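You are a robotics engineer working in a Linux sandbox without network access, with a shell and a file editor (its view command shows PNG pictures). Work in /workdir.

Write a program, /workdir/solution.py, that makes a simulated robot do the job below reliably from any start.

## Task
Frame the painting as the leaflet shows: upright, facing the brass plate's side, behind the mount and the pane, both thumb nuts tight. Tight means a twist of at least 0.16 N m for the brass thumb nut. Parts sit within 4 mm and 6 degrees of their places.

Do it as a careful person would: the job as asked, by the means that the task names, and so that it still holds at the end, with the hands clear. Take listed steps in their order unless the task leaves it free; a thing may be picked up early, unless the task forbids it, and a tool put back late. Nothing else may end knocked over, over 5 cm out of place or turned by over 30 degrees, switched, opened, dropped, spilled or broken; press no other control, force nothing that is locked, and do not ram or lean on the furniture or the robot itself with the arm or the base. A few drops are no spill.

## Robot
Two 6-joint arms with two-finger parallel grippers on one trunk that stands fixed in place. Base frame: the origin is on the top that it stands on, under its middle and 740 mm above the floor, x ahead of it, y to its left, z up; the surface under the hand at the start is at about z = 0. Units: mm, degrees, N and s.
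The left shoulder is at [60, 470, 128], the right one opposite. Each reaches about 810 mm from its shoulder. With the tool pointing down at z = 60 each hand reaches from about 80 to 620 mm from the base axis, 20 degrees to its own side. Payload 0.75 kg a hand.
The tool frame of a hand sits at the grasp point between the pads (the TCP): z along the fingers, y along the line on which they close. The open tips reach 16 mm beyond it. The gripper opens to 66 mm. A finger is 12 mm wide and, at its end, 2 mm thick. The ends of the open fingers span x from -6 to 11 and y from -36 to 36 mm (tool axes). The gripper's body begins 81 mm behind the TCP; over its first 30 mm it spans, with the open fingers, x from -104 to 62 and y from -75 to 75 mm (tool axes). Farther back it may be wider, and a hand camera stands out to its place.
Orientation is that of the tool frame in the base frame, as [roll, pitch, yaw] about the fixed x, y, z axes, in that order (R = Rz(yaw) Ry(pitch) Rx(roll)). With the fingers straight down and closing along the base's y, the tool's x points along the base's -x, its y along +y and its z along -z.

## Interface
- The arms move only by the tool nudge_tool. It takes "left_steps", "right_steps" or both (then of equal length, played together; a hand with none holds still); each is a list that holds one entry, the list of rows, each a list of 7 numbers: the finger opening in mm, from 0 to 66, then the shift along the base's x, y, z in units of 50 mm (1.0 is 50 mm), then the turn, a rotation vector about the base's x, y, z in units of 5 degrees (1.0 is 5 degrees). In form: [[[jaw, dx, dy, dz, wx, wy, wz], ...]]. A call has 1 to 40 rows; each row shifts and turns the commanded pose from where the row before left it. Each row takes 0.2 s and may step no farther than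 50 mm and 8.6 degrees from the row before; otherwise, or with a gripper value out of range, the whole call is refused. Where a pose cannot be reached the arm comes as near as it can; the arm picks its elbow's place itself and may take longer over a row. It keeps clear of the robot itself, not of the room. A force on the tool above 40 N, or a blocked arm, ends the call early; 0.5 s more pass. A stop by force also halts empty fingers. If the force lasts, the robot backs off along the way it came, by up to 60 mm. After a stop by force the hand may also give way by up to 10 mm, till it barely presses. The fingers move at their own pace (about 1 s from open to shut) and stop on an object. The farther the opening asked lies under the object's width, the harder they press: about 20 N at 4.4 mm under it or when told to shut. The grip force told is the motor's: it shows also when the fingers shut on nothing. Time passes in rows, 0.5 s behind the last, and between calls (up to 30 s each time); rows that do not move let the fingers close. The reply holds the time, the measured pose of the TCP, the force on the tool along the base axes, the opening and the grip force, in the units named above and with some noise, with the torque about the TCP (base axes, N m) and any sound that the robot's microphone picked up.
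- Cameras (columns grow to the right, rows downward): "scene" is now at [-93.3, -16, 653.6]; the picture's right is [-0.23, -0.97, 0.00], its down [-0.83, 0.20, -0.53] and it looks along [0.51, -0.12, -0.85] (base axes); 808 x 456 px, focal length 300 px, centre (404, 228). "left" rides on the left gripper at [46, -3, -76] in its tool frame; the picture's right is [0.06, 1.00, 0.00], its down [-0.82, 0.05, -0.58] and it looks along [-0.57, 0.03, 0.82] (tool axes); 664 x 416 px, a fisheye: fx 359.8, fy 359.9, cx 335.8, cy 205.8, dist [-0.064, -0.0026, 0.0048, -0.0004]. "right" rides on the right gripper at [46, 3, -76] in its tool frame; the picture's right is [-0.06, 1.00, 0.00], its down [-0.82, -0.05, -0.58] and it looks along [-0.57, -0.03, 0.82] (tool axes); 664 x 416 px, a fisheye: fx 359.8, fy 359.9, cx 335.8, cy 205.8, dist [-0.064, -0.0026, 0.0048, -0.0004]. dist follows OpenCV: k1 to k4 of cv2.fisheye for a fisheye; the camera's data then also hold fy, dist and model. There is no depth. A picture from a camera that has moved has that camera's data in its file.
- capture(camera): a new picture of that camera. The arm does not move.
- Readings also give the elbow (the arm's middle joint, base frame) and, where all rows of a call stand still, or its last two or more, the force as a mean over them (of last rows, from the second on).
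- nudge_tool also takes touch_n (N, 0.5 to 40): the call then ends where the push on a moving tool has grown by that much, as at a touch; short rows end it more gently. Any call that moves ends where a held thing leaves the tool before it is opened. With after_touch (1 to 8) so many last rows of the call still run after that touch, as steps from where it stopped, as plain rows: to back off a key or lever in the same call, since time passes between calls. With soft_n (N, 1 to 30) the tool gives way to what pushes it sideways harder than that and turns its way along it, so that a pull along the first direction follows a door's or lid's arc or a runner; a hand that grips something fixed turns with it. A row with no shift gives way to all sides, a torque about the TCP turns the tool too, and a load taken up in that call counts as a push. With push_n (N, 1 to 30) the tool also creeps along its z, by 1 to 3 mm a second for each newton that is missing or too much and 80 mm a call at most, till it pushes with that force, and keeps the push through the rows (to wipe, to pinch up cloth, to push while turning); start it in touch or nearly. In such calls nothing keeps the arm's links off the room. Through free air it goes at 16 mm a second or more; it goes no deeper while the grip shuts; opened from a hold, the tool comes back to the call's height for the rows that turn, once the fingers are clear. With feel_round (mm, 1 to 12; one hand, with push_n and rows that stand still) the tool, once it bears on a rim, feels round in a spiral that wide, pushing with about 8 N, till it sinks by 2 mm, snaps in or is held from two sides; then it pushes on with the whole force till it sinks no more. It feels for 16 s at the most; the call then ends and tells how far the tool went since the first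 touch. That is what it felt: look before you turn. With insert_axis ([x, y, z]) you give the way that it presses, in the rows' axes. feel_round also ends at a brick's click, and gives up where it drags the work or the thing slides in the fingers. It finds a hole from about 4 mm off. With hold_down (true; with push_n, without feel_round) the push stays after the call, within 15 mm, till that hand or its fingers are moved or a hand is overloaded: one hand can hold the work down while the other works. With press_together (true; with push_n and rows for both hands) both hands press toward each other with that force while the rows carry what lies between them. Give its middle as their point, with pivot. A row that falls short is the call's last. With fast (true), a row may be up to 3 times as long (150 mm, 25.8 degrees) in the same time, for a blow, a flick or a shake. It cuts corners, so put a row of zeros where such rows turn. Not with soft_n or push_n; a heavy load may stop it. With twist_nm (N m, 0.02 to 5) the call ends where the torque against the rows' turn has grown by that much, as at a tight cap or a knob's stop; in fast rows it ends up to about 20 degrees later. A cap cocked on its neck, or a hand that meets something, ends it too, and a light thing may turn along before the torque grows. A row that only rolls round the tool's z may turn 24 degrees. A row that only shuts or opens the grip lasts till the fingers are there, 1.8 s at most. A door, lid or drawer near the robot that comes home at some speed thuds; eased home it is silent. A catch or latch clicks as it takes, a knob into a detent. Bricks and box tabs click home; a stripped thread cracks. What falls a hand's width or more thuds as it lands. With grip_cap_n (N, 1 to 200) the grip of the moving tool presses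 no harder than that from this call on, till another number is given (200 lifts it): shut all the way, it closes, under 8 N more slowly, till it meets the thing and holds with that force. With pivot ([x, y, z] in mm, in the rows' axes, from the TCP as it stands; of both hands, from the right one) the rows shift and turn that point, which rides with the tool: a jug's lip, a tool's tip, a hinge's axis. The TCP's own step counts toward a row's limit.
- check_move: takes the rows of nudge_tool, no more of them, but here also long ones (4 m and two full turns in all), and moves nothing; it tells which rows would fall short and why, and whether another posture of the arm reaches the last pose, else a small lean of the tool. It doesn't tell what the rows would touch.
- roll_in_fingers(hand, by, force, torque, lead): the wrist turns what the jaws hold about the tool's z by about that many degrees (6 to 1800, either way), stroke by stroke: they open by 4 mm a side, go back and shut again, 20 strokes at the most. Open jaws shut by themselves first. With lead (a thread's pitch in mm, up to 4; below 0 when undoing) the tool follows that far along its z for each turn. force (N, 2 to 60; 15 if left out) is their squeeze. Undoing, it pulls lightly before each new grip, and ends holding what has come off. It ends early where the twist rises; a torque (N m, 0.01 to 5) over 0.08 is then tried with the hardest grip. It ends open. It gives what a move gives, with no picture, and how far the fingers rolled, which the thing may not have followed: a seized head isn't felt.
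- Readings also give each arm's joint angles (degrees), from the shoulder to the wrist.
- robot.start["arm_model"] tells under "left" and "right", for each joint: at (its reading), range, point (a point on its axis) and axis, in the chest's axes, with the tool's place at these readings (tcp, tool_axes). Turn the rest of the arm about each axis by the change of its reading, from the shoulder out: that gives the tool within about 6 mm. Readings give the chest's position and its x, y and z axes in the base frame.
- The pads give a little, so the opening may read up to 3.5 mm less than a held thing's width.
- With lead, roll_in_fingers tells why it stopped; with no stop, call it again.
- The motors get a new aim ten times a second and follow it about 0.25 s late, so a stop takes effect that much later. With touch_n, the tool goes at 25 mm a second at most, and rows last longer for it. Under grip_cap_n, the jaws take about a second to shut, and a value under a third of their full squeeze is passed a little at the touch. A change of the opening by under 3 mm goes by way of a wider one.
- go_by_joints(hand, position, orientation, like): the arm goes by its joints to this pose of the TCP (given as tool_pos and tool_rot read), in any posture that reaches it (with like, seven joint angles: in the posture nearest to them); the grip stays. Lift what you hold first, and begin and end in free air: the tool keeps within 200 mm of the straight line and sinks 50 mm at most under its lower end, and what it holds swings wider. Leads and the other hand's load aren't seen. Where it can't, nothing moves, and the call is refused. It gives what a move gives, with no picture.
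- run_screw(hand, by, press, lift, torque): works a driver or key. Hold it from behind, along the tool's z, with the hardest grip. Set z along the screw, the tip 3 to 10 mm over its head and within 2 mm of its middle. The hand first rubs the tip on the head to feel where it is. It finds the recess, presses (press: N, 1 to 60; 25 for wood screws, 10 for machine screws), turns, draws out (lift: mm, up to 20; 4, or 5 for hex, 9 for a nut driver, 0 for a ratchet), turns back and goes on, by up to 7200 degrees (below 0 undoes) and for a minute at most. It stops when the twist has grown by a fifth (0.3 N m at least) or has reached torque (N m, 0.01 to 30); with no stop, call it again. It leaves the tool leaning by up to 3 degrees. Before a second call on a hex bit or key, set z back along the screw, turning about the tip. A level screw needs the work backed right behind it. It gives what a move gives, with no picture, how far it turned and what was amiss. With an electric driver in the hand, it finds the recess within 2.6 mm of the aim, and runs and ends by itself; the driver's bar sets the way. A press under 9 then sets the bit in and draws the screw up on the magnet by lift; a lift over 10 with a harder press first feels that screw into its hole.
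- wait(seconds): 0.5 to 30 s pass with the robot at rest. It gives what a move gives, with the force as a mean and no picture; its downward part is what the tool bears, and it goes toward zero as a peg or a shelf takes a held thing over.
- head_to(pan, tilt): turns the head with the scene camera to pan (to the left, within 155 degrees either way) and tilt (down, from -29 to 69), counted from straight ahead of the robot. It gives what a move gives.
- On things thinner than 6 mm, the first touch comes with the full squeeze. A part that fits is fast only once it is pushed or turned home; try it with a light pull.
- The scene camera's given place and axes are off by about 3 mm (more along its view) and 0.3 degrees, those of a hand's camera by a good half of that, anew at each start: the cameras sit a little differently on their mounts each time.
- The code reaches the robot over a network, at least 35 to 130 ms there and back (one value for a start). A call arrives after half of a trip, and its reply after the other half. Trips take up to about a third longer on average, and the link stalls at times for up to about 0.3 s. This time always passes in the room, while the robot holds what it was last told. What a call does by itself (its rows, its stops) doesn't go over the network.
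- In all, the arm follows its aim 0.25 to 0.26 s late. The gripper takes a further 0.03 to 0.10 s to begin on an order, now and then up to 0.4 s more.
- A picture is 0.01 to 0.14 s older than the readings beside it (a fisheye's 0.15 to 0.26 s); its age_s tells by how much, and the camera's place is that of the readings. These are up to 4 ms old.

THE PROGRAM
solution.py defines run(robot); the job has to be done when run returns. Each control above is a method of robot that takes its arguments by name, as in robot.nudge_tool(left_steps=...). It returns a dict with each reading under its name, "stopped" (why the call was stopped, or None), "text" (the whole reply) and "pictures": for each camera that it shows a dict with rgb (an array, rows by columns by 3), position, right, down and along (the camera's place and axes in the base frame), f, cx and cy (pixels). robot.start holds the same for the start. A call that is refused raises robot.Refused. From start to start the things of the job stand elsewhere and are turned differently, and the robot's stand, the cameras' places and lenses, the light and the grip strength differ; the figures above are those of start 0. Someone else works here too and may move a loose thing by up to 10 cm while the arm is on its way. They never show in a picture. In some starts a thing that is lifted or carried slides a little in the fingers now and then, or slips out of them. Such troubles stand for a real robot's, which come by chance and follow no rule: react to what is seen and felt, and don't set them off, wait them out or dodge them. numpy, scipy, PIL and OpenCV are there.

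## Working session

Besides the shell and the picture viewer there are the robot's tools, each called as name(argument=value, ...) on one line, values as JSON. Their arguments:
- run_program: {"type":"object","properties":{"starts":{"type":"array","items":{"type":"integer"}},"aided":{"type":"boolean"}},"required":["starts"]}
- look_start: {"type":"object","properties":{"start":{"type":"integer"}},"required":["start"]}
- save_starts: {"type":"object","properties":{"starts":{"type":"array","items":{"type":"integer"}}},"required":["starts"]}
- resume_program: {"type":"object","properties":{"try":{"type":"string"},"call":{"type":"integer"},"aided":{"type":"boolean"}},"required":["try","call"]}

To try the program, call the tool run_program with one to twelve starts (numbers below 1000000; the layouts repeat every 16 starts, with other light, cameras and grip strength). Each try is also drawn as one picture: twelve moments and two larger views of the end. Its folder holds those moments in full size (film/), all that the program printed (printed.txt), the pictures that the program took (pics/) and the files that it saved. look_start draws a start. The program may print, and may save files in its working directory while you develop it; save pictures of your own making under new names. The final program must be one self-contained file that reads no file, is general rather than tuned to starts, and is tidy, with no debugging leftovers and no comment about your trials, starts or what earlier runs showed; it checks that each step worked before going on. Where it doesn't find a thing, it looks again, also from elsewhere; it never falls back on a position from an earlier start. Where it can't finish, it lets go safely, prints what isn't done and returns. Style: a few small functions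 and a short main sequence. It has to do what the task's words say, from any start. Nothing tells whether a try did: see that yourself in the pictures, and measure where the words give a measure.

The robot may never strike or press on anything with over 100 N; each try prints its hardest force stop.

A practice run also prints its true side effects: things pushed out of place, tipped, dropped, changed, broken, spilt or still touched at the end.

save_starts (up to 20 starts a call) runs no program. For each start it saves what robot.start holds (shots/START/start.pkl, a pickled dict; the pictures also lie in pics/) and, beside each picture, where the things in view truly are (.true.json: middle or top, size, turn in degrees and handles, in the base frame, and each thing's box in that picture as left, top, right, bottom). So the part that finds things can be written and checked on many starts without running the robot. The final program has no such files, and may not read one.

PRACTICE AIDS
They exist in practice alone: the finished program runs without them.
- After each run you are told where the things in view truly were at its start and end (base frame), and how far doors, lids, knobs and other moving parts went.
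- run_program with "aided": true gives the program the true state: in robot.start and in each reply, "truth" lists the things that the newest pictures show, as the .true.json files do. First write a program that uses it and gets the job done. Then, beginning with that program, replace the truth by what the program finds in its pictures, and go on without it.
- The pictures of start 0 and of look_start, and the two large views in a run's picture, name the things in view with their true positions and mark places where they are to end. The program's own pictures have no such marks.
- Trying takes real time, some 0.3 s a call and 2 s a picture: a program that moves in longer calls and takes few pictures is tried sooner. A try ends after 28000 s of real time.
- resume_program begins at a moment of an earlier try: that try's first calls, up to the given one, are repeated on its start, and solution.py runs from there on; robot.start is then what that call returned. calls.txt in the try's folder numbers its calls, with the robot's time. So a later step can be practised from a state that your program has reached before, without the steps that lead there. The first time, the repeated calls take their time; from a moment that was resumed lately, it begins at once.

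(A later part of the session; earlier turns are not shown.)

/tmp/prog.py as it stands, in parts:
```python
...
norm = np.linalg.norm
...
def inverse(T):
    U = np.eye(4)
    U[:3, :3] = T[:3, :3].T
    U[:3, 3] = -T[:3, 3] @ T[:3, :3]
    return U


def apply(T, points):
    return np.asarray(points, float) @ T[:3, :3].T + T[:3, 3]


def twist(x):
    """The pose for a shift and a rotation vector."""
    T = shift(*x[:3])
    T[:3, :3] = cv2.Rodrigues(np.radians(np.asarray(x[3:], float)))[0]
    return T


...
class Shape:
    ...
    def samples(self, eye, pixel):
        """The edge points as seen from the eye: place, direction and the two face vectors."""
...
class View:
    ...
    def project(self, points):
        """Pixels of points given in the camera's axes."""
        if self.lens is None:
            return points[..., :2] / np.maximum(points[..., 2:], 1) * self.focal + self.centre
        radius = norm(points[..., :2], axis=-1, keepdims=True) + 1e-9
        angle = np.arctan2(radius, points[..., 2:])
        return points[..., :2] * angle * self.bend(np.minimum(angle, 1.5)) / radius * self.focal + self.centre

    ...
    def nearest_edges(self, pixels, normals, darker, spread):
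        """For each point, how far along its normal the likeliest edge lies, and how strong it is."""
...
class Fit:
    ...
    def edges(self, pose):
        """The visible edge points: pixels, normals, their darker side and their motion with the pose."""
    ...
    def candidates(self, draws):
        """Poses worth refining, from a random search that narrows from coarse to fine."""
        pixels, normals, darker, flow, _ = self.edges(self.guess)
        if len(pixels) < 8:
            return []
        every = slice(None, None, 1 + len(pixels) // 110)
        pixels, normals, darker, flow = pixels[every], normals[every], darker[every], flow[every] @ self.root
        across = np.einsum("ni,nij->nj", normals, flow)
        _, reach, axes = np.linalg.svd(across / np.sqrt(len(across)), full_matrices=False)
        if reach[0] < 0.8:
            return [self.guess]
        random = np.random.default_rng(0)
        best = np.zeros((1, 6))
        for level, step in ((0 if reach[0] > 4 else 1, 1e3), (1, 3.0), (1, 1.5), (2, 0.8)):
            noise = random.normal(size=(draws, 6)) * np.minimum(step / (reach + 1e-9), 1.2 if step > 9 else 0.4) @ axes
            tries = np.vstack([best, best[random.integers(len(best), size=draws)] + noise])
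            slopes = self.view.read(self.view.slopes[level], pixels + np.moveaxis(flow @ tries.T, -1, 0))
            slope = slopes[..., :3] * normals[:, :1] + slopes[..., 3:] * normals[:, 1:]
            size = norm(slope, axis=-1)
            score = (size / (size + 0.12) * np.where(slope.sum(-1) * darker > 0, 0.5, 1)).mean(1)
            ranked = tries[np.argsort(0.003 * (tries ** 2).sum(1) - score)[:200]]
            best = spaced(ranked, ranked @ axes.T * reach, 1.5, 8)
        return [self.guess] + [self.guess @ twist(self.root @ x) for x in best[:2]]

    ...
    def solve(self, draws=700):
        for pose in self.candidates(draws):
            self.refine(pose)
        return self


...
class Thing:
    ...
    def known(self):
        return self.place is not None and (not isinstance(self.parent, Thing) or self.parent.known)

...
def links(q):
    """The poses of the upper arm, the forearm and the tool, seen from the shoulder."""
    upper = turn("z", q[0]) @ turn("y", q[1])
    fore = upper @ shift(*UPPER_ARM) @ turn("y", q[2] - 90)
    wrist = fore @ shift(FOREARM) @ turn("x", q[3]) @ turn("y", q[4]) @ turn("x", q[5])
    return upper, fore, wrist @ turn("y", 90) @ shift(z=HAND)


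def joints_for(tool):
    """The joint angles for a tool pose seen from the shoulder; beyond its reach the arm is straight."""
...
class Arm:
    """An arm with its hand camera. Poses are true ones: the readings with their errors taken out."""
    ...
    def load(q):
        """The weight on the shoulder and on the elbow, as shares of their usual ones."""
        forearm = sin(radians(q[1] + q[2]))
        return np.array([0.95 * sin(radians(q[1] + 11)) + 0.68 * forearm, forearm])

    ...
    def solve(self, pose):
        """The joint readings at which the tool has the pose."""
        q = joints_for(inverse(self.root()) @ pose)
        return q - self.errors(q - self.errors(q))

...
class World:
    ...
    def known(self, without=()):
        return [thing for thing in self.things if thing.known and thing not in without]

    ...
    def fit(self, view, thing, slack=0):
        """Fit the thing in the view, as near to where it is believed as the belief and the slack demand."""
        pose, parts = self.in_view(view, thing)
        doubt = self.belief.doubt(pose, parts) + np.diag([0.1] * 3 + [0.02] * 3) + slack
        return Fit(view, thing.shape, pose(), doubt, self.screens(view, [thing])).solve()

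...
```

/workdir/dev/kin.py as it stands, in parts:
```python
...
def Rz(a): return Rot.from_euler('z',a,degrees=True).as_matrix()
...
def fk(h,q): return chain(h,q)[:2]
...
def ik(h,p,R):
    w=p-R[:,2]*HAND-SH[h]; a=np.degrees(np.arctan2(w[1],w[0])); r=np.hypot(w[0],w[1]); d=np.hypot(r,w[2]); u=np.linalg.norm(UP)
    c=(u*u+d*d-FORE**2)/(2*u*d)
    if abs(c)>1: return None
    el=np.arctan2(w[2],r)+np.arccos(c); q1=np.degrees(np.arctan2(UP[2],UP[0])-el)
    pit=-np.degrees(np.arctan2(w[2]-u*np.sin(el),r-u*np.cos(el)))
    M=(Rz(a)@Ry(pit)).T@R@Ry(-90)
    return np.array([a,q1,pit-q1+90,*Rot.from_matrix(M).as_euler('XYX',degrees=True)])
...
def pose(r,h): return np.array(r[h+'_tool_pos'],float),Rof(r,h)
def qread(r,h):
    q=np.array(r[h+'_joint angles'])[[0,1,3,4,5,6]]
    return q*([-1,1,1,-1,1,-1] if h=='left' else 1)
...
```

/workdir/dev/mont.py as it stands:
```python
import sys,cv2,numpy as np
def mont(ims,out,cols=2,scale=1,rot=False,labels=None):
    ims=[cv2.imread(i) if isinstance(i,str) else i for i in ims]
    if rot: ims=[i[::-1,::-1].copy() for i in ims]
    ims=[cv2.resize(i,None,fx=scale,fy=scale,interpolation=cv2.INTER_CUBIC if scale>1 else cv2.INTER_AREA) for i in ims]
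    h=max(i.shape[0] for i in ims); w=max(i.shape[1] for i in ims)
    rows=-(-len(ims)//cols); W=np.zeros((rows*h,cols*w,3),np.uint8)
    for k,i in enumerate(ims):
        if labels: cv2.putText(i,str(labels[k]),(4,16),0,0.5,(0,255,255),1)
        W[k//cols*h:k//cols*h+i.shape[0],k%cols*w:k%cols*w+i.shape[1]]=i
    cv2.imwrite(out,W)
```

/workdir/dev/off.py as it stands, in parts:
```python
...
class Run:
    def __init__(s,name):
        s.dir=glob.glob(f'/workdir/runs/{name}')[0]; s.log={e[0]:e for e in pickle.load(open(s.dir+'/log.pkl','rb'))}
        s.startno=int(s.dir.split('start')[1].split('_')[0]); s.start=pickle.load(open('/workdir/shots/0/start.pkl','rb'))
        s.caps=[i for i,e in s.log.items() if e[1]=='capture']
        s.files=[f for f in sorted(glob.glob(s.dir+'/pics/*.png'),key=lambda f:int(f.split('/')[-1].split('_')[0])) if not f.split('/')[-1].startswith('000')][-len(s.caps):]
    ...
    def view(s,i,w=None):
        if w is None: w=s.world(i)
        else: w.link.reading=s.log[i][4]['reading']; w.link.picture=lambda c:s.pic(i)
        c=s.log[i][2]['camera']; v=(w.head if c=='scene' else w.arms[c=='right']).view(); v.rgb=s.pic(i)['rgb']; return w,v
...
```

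run_program(starts=[3], aided=true)

```text
start 3: the program ran to its end; ended at 158 s after 102 calls; force stops 0; side effects: none; picture: runs/009_start3/film.png
truly, at the start (base frame, mm): grooved frame side middle [203.0, -187.0, 52.0], turned 155.0 degrees; grooved frame side middle [126.0, -151.0, 52.0], turned 17.0 degrees; wheat field painting middle [167.0, 294.0, 65.0], turned -121.0 degrees; cream window mount middle [261.0, 237.0, 65.0], turned -121.0 degrees; clear pane middle [214.0, 265.0, 65.0], turned -121.0 degrees; frame top rail middle [346.0, -315.0, 11.0], turned 105.0 degrees; brass thumb nut middle [201.0, -321.0, 11.0], turned -80.0 degrees; brass thumb nut middle [191.0, -397.0, 11.0], turned 104.0 degrees; slate plinth middle [280.0, 0.0, 83.0], turned -90.0 degrees; leaflet middle [525.0, -235.0, 133.0], turned -89.0 degrees; slotted block middle [214.0, 265.0, 15.0], turned -121.0 degrees
truly, at the end (base frame, mm): grooved frame side middle [203.0, -187.0, 52.0], turned 155.0 degrees; grooved frame side middle [126.0, -151.0, 52.0], turned 17.0 degrees; wheat field painting middle [167.0, 294.0, 65.0], turned -121.0 degrees; cream window mount middle [261.0, 237.0, 65.0], turned -121.0 degrees; clear pane middle [214.0, 265.0, 65.0], turned -121.0 degrees; frame top rail middle [346.0, -315.0, 11.0], turned 105.0 degrees; brass thumb nut middle [201.0, -321.0, 11.0], turned -80.0 degrees; brass thumb nut middle [191.0, -397.0, 11.0], turned 104.0 degrees; slate plinth middle [280.0, 0.0, 83.0], turned -90.0 degrees; leaflet middle [525.0, -235.0, 133.0], turned -89.0 degrees; slotted block middle [214.0, 265.0, 15.0], turned -121.0 degrees
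calls 102 cpu 0 troubles 0
```

```bash
cd /workdir/dev; python3 - <<'E'
import pickle
from kin import *
L=[e for e in pickle.load(open(f'../runs/009_start3/log.pkl','rb')) if e[1] in('nudge_tool','wait')][-95:]
Q=np.array([ik('left',*pose(e[3],'left')) for e in L]); Q-=Q[0]
a=1
for n,name in ((14,'zero'),(10,'wait'),(14,'tiny'),(14,'q5'),(14,'sh2'),(14,'sh10'),(14,'sh0')):
    print(name)
    for j in (0,1,2,3,4,5): print('  ',j,*['%4.0f'%(100*x) for x in Q[a:a+n,j]])
    a+=n
E
```

```text
zero
   0   -2   -3   -7   -8  -10  -10  -10  -11  -11  -13  -13  -13  -14  -13
   1   13    6   15   22   28   22   26   29   31   32   35   32   35   33
   2  -27  -15  -36  -48  -57  -46  -53  -59  -61  -59  -65  -57  -58  -54
   3    0   -1   -1   -0   -0   -0   -0   -0   -0    0    0    0    0   -1
   4   14   -1   10   16   20    4    7   10    9    8   10    4    4    1
   5   -1    7    3    2    0    0   -0   -1   -1   -3   -3   -3   -4    7
wait
   0  -14  -15  -17  -17  -17  -18  -18  -22  -22  -22
   1   35   36   33   46   49   51   48   46   45   44
   2  -56  -54  -44  -66  -68  -69  -61  -56  -51  -47
   3   -1   -1   -1   -1   -1   -0   -0   10   10   10
   4    0   -2   -9   10    9    9    3   -1   -4   -7
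   5    6    5    3    3    3    2    2    0    0    0
tiny
   0  -24  -25  -25  -24  -25  -26  -27  -28  -30  -31  -32  -32  -34  -36
   1   41   51   53   59   74   68   99  112  114  108  106  110  126  117
   2  -65  -86  -91 -154 -166 -157 -218 -250 -253 -243 -240 -247 -274 -245
   3   11   11   11   11   11   11   10   10   10   10   10   10   11   11
   4   14   25   28   75   72   58   99  117  119  105  104  107  128  118
   5   -2   -3   -3   -2   -3   -4    5    4    3    1    1    0   -1   -3
q5
   0  -35  -35  -30  -31  -29  -32  -29  -30  -26  -30  -28  -28  -31  -26
   1  121  126  126  127  117  125  126  123  125  119  114  118  112  129
   2 -150 -162 -192 -194 -258 -193 -228 -188 -223 -181 -171 -180 -227 -242
   3   -2   10  -11   -4  -13  -26  -25  -20  -25  -13  -12   -7   -2  -26
   4   66   86   94   97  139   88  121   76  127   72   65   72  113  103
   5  282    7  265   28  265   33  283   -4  286   18  267   41  266   29
sh2
   0  -30  -28  -27  -27  -27  -27  -26  -27  -28  -28  -28  -27  -30  -27
   1  128  145  123  131  133  133  131  134  137  157  161  162  148  151
   2  -64 -147  -83  -89  -91  -77  -82 -154 -163 -208  -90 -128 -159 -175
   3    1  -20  -20  -10  -10  -10  -20  -10  -10  -10  -10  -10   -9  -10
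   4   -4   43    0   18   18   24   12   70   67   81    9   36   71   84
   5    1   -1   -1    2    1    1    1    1    1    1    0    2   -2    1
sh10
   0  -28  -29  -35  -38  -37  -40  -41  -41  -38  -38  -40  -38  -36  -38
   1  141  146  150  150  158  145  163  146  161  167  173  198  197  190
   2 -141 -121  -98  -99 -126 -242 -133 -165 -207 -301 -252 -329 -174 -222
   3  -10    1   -8   -9  -20  -10   -9    1    0  -20  -10  -32  -29  -18
   4   49   45   38   39   49  127   40   80  106  164  110  161   48  103
   5    0    1   -6    1   -0   -2   -3   -1    2   -2   -2    6  -11  -10
sh0
   0  -37  -38  -36  -29  -30  -30  -28  -30  -28  -33  -32  -33  -27  -32
   1  186  194  192  178  190  181  201  197  184  204  192  183  191  183
   2 -204 -264 -257 -225 -196 -269 -246 -226 -186 -176 -132 -206 -201 -242
   3  -19   -8   -9  -30  -19  -20  -19   -8  -18   -7    3    3  -20    3
   4   78  131  115  117   96  108   95  100   92   83   40  113  100  129
   5  -10   -9   -7   -5   -3   -3  -11  -11  -11  -14  -11  -12   -1  -11
```

```bash
cd /workdir/dev; python3 - <<'E'
import pickle
from kin import *
np.set_printoptions(suppress=True,linewidth=200,precision=2)
L=[e for e in pickle.load(open(f'../runs/009_start3/log.pkl','rb')) if e[1] in('nudge_tool','wait')][-95:]
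c=L[0][4][0][0]; print(c); p0,R0=fk('left',c)
Q=np.array([qread(e[3],'left')-c for e in L]); B=Rz(c[0])
P=np.array([np.r_[(pose(e[3],'left')[0]-p0)@B,Rot.from_matrix(pose(e[3],'left')[1]@R0.T).as_rotvec(degrees=True)@B] for e in L])
a=1
for n,name in ((14,'zero'),(10,'wait'),(14,'tiny'),(14,'q5'),(14,'sh2'),(14,'sh10'),(14,'sh0')):
    print(name)
    if name!='wait':
      for j in (1,2,4): print('  q',j,*['%4.0f'%(10*x) for x in Q[a:a+n,j]])
      for j,nm in ((0,'r'),(2,'z'),(4,'p')): print('    ',nm,*['%4.0f'%(10*x) for x in P[a:a+n,j]])
    a+=n
print(L[0][3]['text'][:300])
E
```

```text
[-63.8   32.66  36.37   0.12 100.67   0.45]
zero
  q 1    0    0    1    1    1    1    1    2    2    2    2    2    2    3
  q 2   17   17   16   16   15   15   15   15   14   14   14   14   14   14
  q 4   -5   -5   -5   -5   -5   -5   -5   -5   -6   -6   -6   -6   -6   -6
     r  -11  -10   -8   -6   -5   -2   -2   -1    0    1    2    2    2    2
     z  -98  -97  -95  -95  -95  -95  -95  -95  -96  -97  -97  -99 -100 -101
     p   13   12   12   12   12   11   11   11   11   11   11   11   11   11
wait
tiny
  q 1    4    4    4    4    6    6    9    9    9   10   10   10   10   11
  q 2   12   11   10    6    3    3   -3   -3   -4   -4   -5   -5   -5   -5
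  q 4   -4   -4   -4    0    1    1    4    4    4    5    5    5    5    5
     r    2    3    3   -1    6    7   10   12   12   14   14   15   15   12
     z -103 -101 -100  -74  -81  -80  -77  -73  -73  -72  -72  -72  -73  -80
     p   12   12   12   11   11   10   11   11   11   10   10   10   11   12
q5
  q 1   11   11   11   11   10   11   11   11   11   11   11   11   11   11
  q 2    5    5    2    2   -5    1   -1    1   -1    0    1    1   -4   -3
  q 4    0    1    2    2    8    2    5    2    5    2    2    2    6    3
     r   15   11   13   13    7   15   10   18    7   17   17   17   10   19
     z -133 -132 -116 -116  -74 -114  -98 -114 -100 -114 -115 -114  -85  -92
     p   17   18   16   16   13   15   15   14   16   14   14   14   13   12
sh2
  q 1   12   12   12   12   12   13   11   13   13   14   14   14   14   14
  q 2   13    7   10   11   11   11   12    4    2    0   13    8    4    2
  q 4   -6   -3   -5   -4   -4   -3   -5    1    1    1   -7   -4    1    2
     r   25   27   26   23   24   19   24   17   20   27   32   29   20   19
     z -183 -155 -168 -173 -174 -182 -176 -143 -140 -135 -200 -181 -153 -148
     p   19   17   17   19   19   21   19   18   17   16   21   20   19   19
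sh10
  q 1   14   14   14   14   14   13   14   14   14   14   15   18   18   18
  q 2    4    6    9    9    9   -5    8    2    0   -7   -4  -11    3   -2
  q 4    0    0   -2   -1   -2    7   -3    3    4    8    4    8   -2    4
     r   23   22   21   21   24   14   29   18   19   16   28   28   41   29
     z -156 -171 -187 -186 -179 -108 -180 -148 -141  -98 -127 -112 -189 -159
     p   18   20   22   22   21   16   20   19   19   16   16   16   20   20
sh0
  q 1   18   18   18   18   18   18   18   18   18   19   18   17   17   17
  q 2   -1   -6   -5   -5    0   -9   -3   -3    0    3    6   -1    1   -5
  q 4    2    6    4    7    3    6    2    4    4    1   -2    5    3    7
     r   33   27   31   21   26   33   37   32   25   30   35   21   26   21
     z -164 -141 -143 -147 -173 -126 -156 -163 -173 -196 -207 -162 -172 -143
     p   19   19   18   20   22   15   18   20   22   24   23   22   22   20
t: 22.3
left_tool_pos: [295.5, -0.9, 249.3]
left_tool_rot: [179.7, 9.0, 115.9]
left_force: [-8.0, 16.7, -8.4]
left_mean force: [-7.48, 14.76, -7.88]
left_ft_torque: [0.07, 0.04, 0.03]
left_gripper_width: 66.0
left_gripper_force: 0.1
left_joint angles: [63.5, 32.7, 0.0, 38.2, -0.2, 100.2, -0.7]
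left_
```

```bash
cd /workdir/dev; cat > dims.py <<'E'
from off import *
# dims.py kindname runglob : estimate corrections to each distinct coordinate
name=sys.argv[1]; FIX=dict(plinth=[(1,118),(2,0)],side=[(2,0),(2,104),(0,0)],rail=[(1,99),(2,21)],painting=[(1,76),(2,0)],mount=[(1,76),(2,102)],pane=[(1,75),(2,101)],block=[(0,75),(2,0)])[name]
A=b=None; Q=[]
for d in sorted(glob.glob('/workdir/runs/'+sys.argv[2])):
    R=Run(d.split('/')[-1])
    for i in R.caps[::int(sys.argv[3]) if len(sys.argv)>3 else 1]:
        if R.log[i][2]['camera']=='scene' or i<16: continue
        w,v=R.view(i)
        for t in w.known():
            if t.name.split()[-1]!=name: continue
            f=w.fit(v,t,np.diag([1,1,1,.3,.3,.3]))
            if f.quality<.5 or f.count<30 or f.share<.4: continue
            Q.append(f.quality); px,n,dk,flow,_=f.edges(f.pose)
            eye=inverse(f.pose)[:3,3]; S=t.shape.samples(eye,norm(eye)/v.focal[0]); allpx=v.project(apply(f.pose,S[:,0])); idx=[norm(allpx-p,axis=1).argmin() for p in px]
            base=np.vstack([t.shape.edges[:,0],t.shape.bars[:,:3],t.shape.bars[:,:3]]); D=S[:,1]
            def keys(j):
                if abs(D[j]).max()<.9999 or (np.allclose(S[j,2],S[j,3]) and S[j,2].any() and j<len(t.shape.edges)): return []
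                return [(a,round(base[j,a] if name=='side' and a==0 else abs(base[j,a]),1)) for a in range(3) if abs(D[j,a])<.5]
            if A is None: K=sorted({k for j in range(len(base)) for k in keys(j)})+['r']; A=np.diag([1e4 if k in FIX else .3 for k in K]); b=np.zeros(len(K))
            off,st=v.nearest_edges(px,n,dk,2.0); ac=np.einsum('ni,nij->nj',n,flow); Jd=np.zeros((len(px),len(K)))
            for r,j in enumerate(idx):
                for k in keys(j): Jd[r,K.index(k)]=ac[r,k[0]]*(1 if name=='side' and k[0]==0 else np.sign(base[j,k[0]]) or 1)
                if np.allclose(S[j,2],S[j,3]) and S[j,2].any(): Jd[r,-1]=-ac[r,:3]@S[j,2]/norm(S[j,2])
            ww=st/np.hypot(.8,off)/3; Jx=np.vstack([ac*ww[:,None],np.eye(6)*.3]); Jd=np.vstack([Jd*ww[:,None],np.zeros((6,len(K)))]); Jd-=Jx@np.linalg.lstsq(Jx,Jd,rcond=None)[0]
            A+=Jd.T@Jd; b+=Jd.T@np.r_[off*ww,np.zeros(6)]
x=np.linalg.solve(A,b); sd=np.sqrt(np.diag(np.linalg.inv(A)))
print(name,len(Q),'q %.2f'%np.mean(Q),' '.join('%s%s:%+.2f(%.1f)'%(*(('xyz'[k[0]],k[1]) if k!='r' else ('r','')),a,s) for k,a,s in zip(K,x,sd)))
E
(python3 dims.py plinth '008*' 2 & python3 dims.py side '008*' 2; wait; python3 dims.py rail '008*' & python3 dims.py mount '008*'; wait;  python3 dims.py painting '008*' & python3 dims.py pane '008*'; wait); python3 - <<'E'
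from off import *
rows=[]
for n in ('008_start3','008_start6'):
    R=Run(n)
    for i,e in R.log.items():
        if e[1]!='nudge_tool' or e[3]['stopped']: continue
        k=int('right_steps' in e[2]); c,q=e[4][k]; st=[np.array(x) for x in list(e[2].values())[0][0] if np.any(np.abs(x[1:])>1e-6)]
        if len(st)<3: continue
        T=links(c)[2]
        for x in st[::-1][:2]: U=twist(np.r_[0,0,0,-x[4:]*5])@T; U[:3,3]=T[:3,3]-x[1:4]*50; T=U
        rows.append((c-joints_for(T),q-c,Arm.load(q),q))
for j in range(6):
    for s in (1,-1):
        X=np.array([(r[2][0],r[1][j]) for r in rows if r[0][j]*s>.6 and r[3][2]>50])
        A=np.c_[np.ones(len(X)),X[:,0]-1]; co=np.linalg.lstsq(A,X[:,1],rcond=None)[0]
        print(j,s,len(X),co,'med %.2f sd %.2f'%(np.median(X[:,1]),np.std(X[:,1]-A@co)))
E
```

```text
plinth 44 q 0.77 x0.0:-0.01(0.3) x22.0:-0.28(0.1) x42.9:-0.00(0.1) y86.5:-0.04(0.3) y99.0:+0.02(0.3) y118.0:-0.00(0.0) z0.0:-0.00(0.0) z20.0:-0.06(0.3) z34.0:-0.18(0.4) z38.8:+0.16(0.3) r:+0.05(0.1)
side 104 q 0.70 x-16.5:+0.18(0.2) x-8.5:-0.15(0.2) x8.5:-0.01(0.2) y2.2:-0.22(0.2) y7.2:+0.36(0.2) y11.6:-0.20(0.2) y17.0:-0.07(0.1) z0.0:-0.00(0.0) z104.0:-0.00(0.0) r:+0.13(0.1)
rail 80 q 0.86 x22.0:-0.08(0.1) y99.0:+0.00(0.0) z0.0:+0.59(0.2) z5.0:-0.08(0.5) z21.0:-0.00(0.0) r:-0.17(0.1)
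mount 57 q 0.67 x1.5:+0.01(0.1) y55.0:-0.85(0.5) y76.0:+0.00(0.0) z0.0:-0.37(0.5) z18.0:+0.12(0.4) z84.0:+0.81(0.4) z102.0:+0.00(0.0) r:+0.00(1.8)
painting 39 q 0.76 x1.5:-0.01(0.1) y76.0:-0.00(0.0) z0.0:-0.00(0.0) z102.0:+0.04(0.4) r:+0.00(1.8)
pane 29 q 0.68 x0.0:-0.04(0.7) y75.0:+0.00(0.0) z1.0:-0.99(1.1) z101.0:+0.00(0.0) r:+0.04(0.1)
0 1 25 [-0.17 -0.06] med -0.14 sd 0.19
0 -1 27 [ 0.15 -0.26] med 0.29 sd 0.19
1 1 48 [-0.71  0.36] med 0.03 sd 5.59
1 -1 47 [2.07 1.58] med 1.55 sd 0.20
2 1 94 [0.15 0.26] med 0.08 sd 0.28
2 -1 27 [2.96 1.46] med 0.74 sd 9.70
3 1 15 [-2.31 -3.43] med -0.21 sd 2.07
3 -1 20 [0.45 0.58] med 0.22 sd 0.23
4 1 34 [-0.33 -0.09] med -0.28 sd 0.26
4 -1 90 [ 0.08 -0.12] med 0.20 sd 0.90
5 1 25 [-4.   -4.62] med -0.26 sd 11.84
5 -1 31 [0.31 0.01] med 0.32 sd 0.32
```

```bash
cd /workdir && ls -la . src dev runs && cat dev/build.sh
```

```text
.:
total 108
drwxr-xr-x  8 agent agent  4096 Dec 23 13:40 .
drwxr-xr-x 22 root  root   4096 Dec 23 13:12 ..
drwxr-xr-x  2 agent agent  4096 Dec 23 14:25 dev
drwxr-xr-x  2 agent agent  4096 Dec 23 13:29 pics
drwxr-xr-x 25 agent agent  4096 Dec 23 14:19 runs
drwxr-xr-x 18 agent agent  4096 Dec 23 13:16 shots
-rw-r--r--  1 agent agent 70535 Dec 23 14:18 solution.py
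drwxr-xr-x  2 agent agent  4096 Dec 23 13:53 src
drwxr-xr-x  3 agent agent  4096 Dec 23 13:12 start0

dev:
total 336
drwxr-xr-x 2 agent agent   4096 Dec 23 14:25 .
drwxr-xr-x 8 agent agent   4096 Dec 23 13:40 ..
-rwxr-xr-x 1 agent agent    451 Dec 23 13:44 build.sh
-rw-r--r-- 1 agent agent 213066 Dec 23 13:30 cal1.pkl
-rw-r--r-- 1 agent agent   3940 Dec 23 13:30 cal1.py
-rw-r--r-- 1 agent agent   1864 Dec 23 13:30 cal2.py
-rw-r--r-- 1 agent agent   2064 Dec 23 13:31 cal3.py
-rw-r--r-- 1 agent agent   1941 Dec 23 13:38 col.py
-rw-r--r-- 1 agent agent   2331 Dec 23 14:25 dims.py
-rw-r--r-- 1 agent agent   2113 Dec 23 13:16 explib.py
-rw-r--r-- 1 agent agent   2048 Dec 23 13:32 explib2.py
-rw-r--r-- 1 agent agent   2244 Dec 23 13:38 fing.py
-rw-r--r-- 1 agent agent   5267 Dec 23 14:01 harness.py
-rw-r--r-- 1 agent agent    398 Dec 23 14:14 jl.py
-rw-r--r-- 1 agent agent   1652 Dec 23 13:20 kin.py
-rw-r--r-- 1 agent agent   1269 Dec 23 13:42 lag.py
-rw-r--r-- 1 agent agent    658 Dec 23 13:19 mont.py
-rw-r--r-- 1 agent agent   1047 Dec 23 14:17 nz.py
-rw-r--r-- 1 agent agent   2330 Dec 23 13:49 off.py
-rw-r--r-- 1 agent agent    635 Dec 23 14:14 show.py
-rw-r--r-- 1 agent agent    390 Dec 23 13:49 t.py
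-rw-r--r-- 1 agent agent   1324 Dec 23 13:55 t_dry.py
-rw-r--r-- 1 agent agent    923 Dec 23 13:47 t_leaf.py
-rw-r--r-- 1 agent agent   1318 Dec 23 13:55 t_plan.py
-rw-r--r-- 1 agent agent    805 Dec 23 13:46 t_survey.py
-rw-r--r-- 1 agent agent    466 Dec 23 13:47 t_tint.py
-rwxr-xr-x 1 agent agent    198 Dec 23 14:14 tr.sh
-rw-r--r-- 1 agent agent   4718 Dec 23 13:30 vis0.py
-rw-r--r-- 1 agent agent    776 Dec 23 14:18 x_noise.py
-rw-r--r-- 1 agent agent     85 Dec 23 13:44 x_park.py

runs:
total 100
drwxr-xr-x 25 agent agent 4096 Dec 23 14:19 .
drwxr-xr-x  8 agent agent 4096 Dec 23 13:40 ..
drwxr-xr-x  4 agent agent 4096 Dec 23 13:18 002_start7
drwxr-xr-x  4 agent agent 4096 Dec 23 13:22 003_start7
drwxr-xr-x  4 agent agent 4096 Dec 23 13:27 004_start3
drwxr-xr-x  4 agent agent 4096 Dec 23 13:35 005_start12
drwxr-xr-x  4 agent agent 4096 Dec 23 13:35 005_start14
drwxr-xr-x  4 agent agent 4096 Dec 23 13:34 005_start2
drwxr-xr-x  4 agent agent 4096 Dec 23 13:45 006_start0
drwxr-xr-x  4 agent agent 4096 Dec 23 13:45 006_start1
drwxr-xr-x  4 agent agent 4096 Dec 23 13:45 006_start10
drwxr-xr-x  4 agent agent 4096 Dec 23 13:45 006_start11
drwxr-xr-x  4 agent agent 4096 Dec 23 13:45 006_start2
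drwxr-xr-x  4 agent agent 4096 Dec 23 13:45 006_start3
drwxr-xr-x  4 agent agent 4096 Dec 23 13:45 006_start4
drwxr-xr-x  4 agent agent 4096 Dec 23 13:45 006_start5
drwxr-xr-x  4 agent agent 4096 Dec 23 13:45 006_start6
drwxr-xr-x  4 agent agent 4096 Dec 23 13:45 006_start7
drwxr-xr-x  4 agent agent 4096 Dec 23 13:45 006_start8
drwxr-xr-x  4 agent agent 4096 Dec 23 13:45 006_start9
drwxr-xr-x  4 agent agent 4096 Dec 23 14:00 007_start3
drwxr-xr-x  4 agent agent 4096 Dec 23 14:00 007_start6
drwxr-xr-x  4 agent agent 4096 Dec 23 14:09 008_start3
drwxr-xr-x  4 agent agent 4096 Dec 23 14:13 008_start6
drwxr-xr-x  4 agent agent 4096 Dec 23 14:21 009_start3

src:
total 88
drwxr-xr-x 2 agent agent  4096 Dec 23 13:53 .
drwxr-xr-x 8 agent agent  4096 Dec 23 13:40 ..
-rw-r--r-- 1 agent agent 14681 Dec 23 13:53 a_shapes.py
-rw-r--r-- 1 agent agent 16675 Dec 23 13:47 b_vision.py
-rw-r--r-- 1 agent agent 11358 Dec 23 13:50 c_robot.py
-rw-r--r-- 1 agent agent  5135 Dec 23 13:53 d_world.py
-rw-r--r-- 1 agent agent  8399 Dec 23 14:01 e_motion.py
-rw-r--r-- 1 agent agent  8244 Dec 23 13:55 f_job.py
#!/bin/bash
# build.sh [extra.py ...]  -> solution.py with harness ; build.sh final -> clean
cd /workdir
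if [ "$1" = final ]; then cat src/*.py > solution.py; else cat src/*.py "$@" dev/harness.py > solution.py; fi
cat src/*.py > /tmp/prog.py; grep -q '^def run' /tmp/prog.py || echo 'def run(robot): pass' >> /tmp/prog.py; cat dev/harness.py >> /tmp/prog.py
python3 -c "import ast;ast.parse(open('/workdir/solution.py').read())" && wc -l solution.py
```

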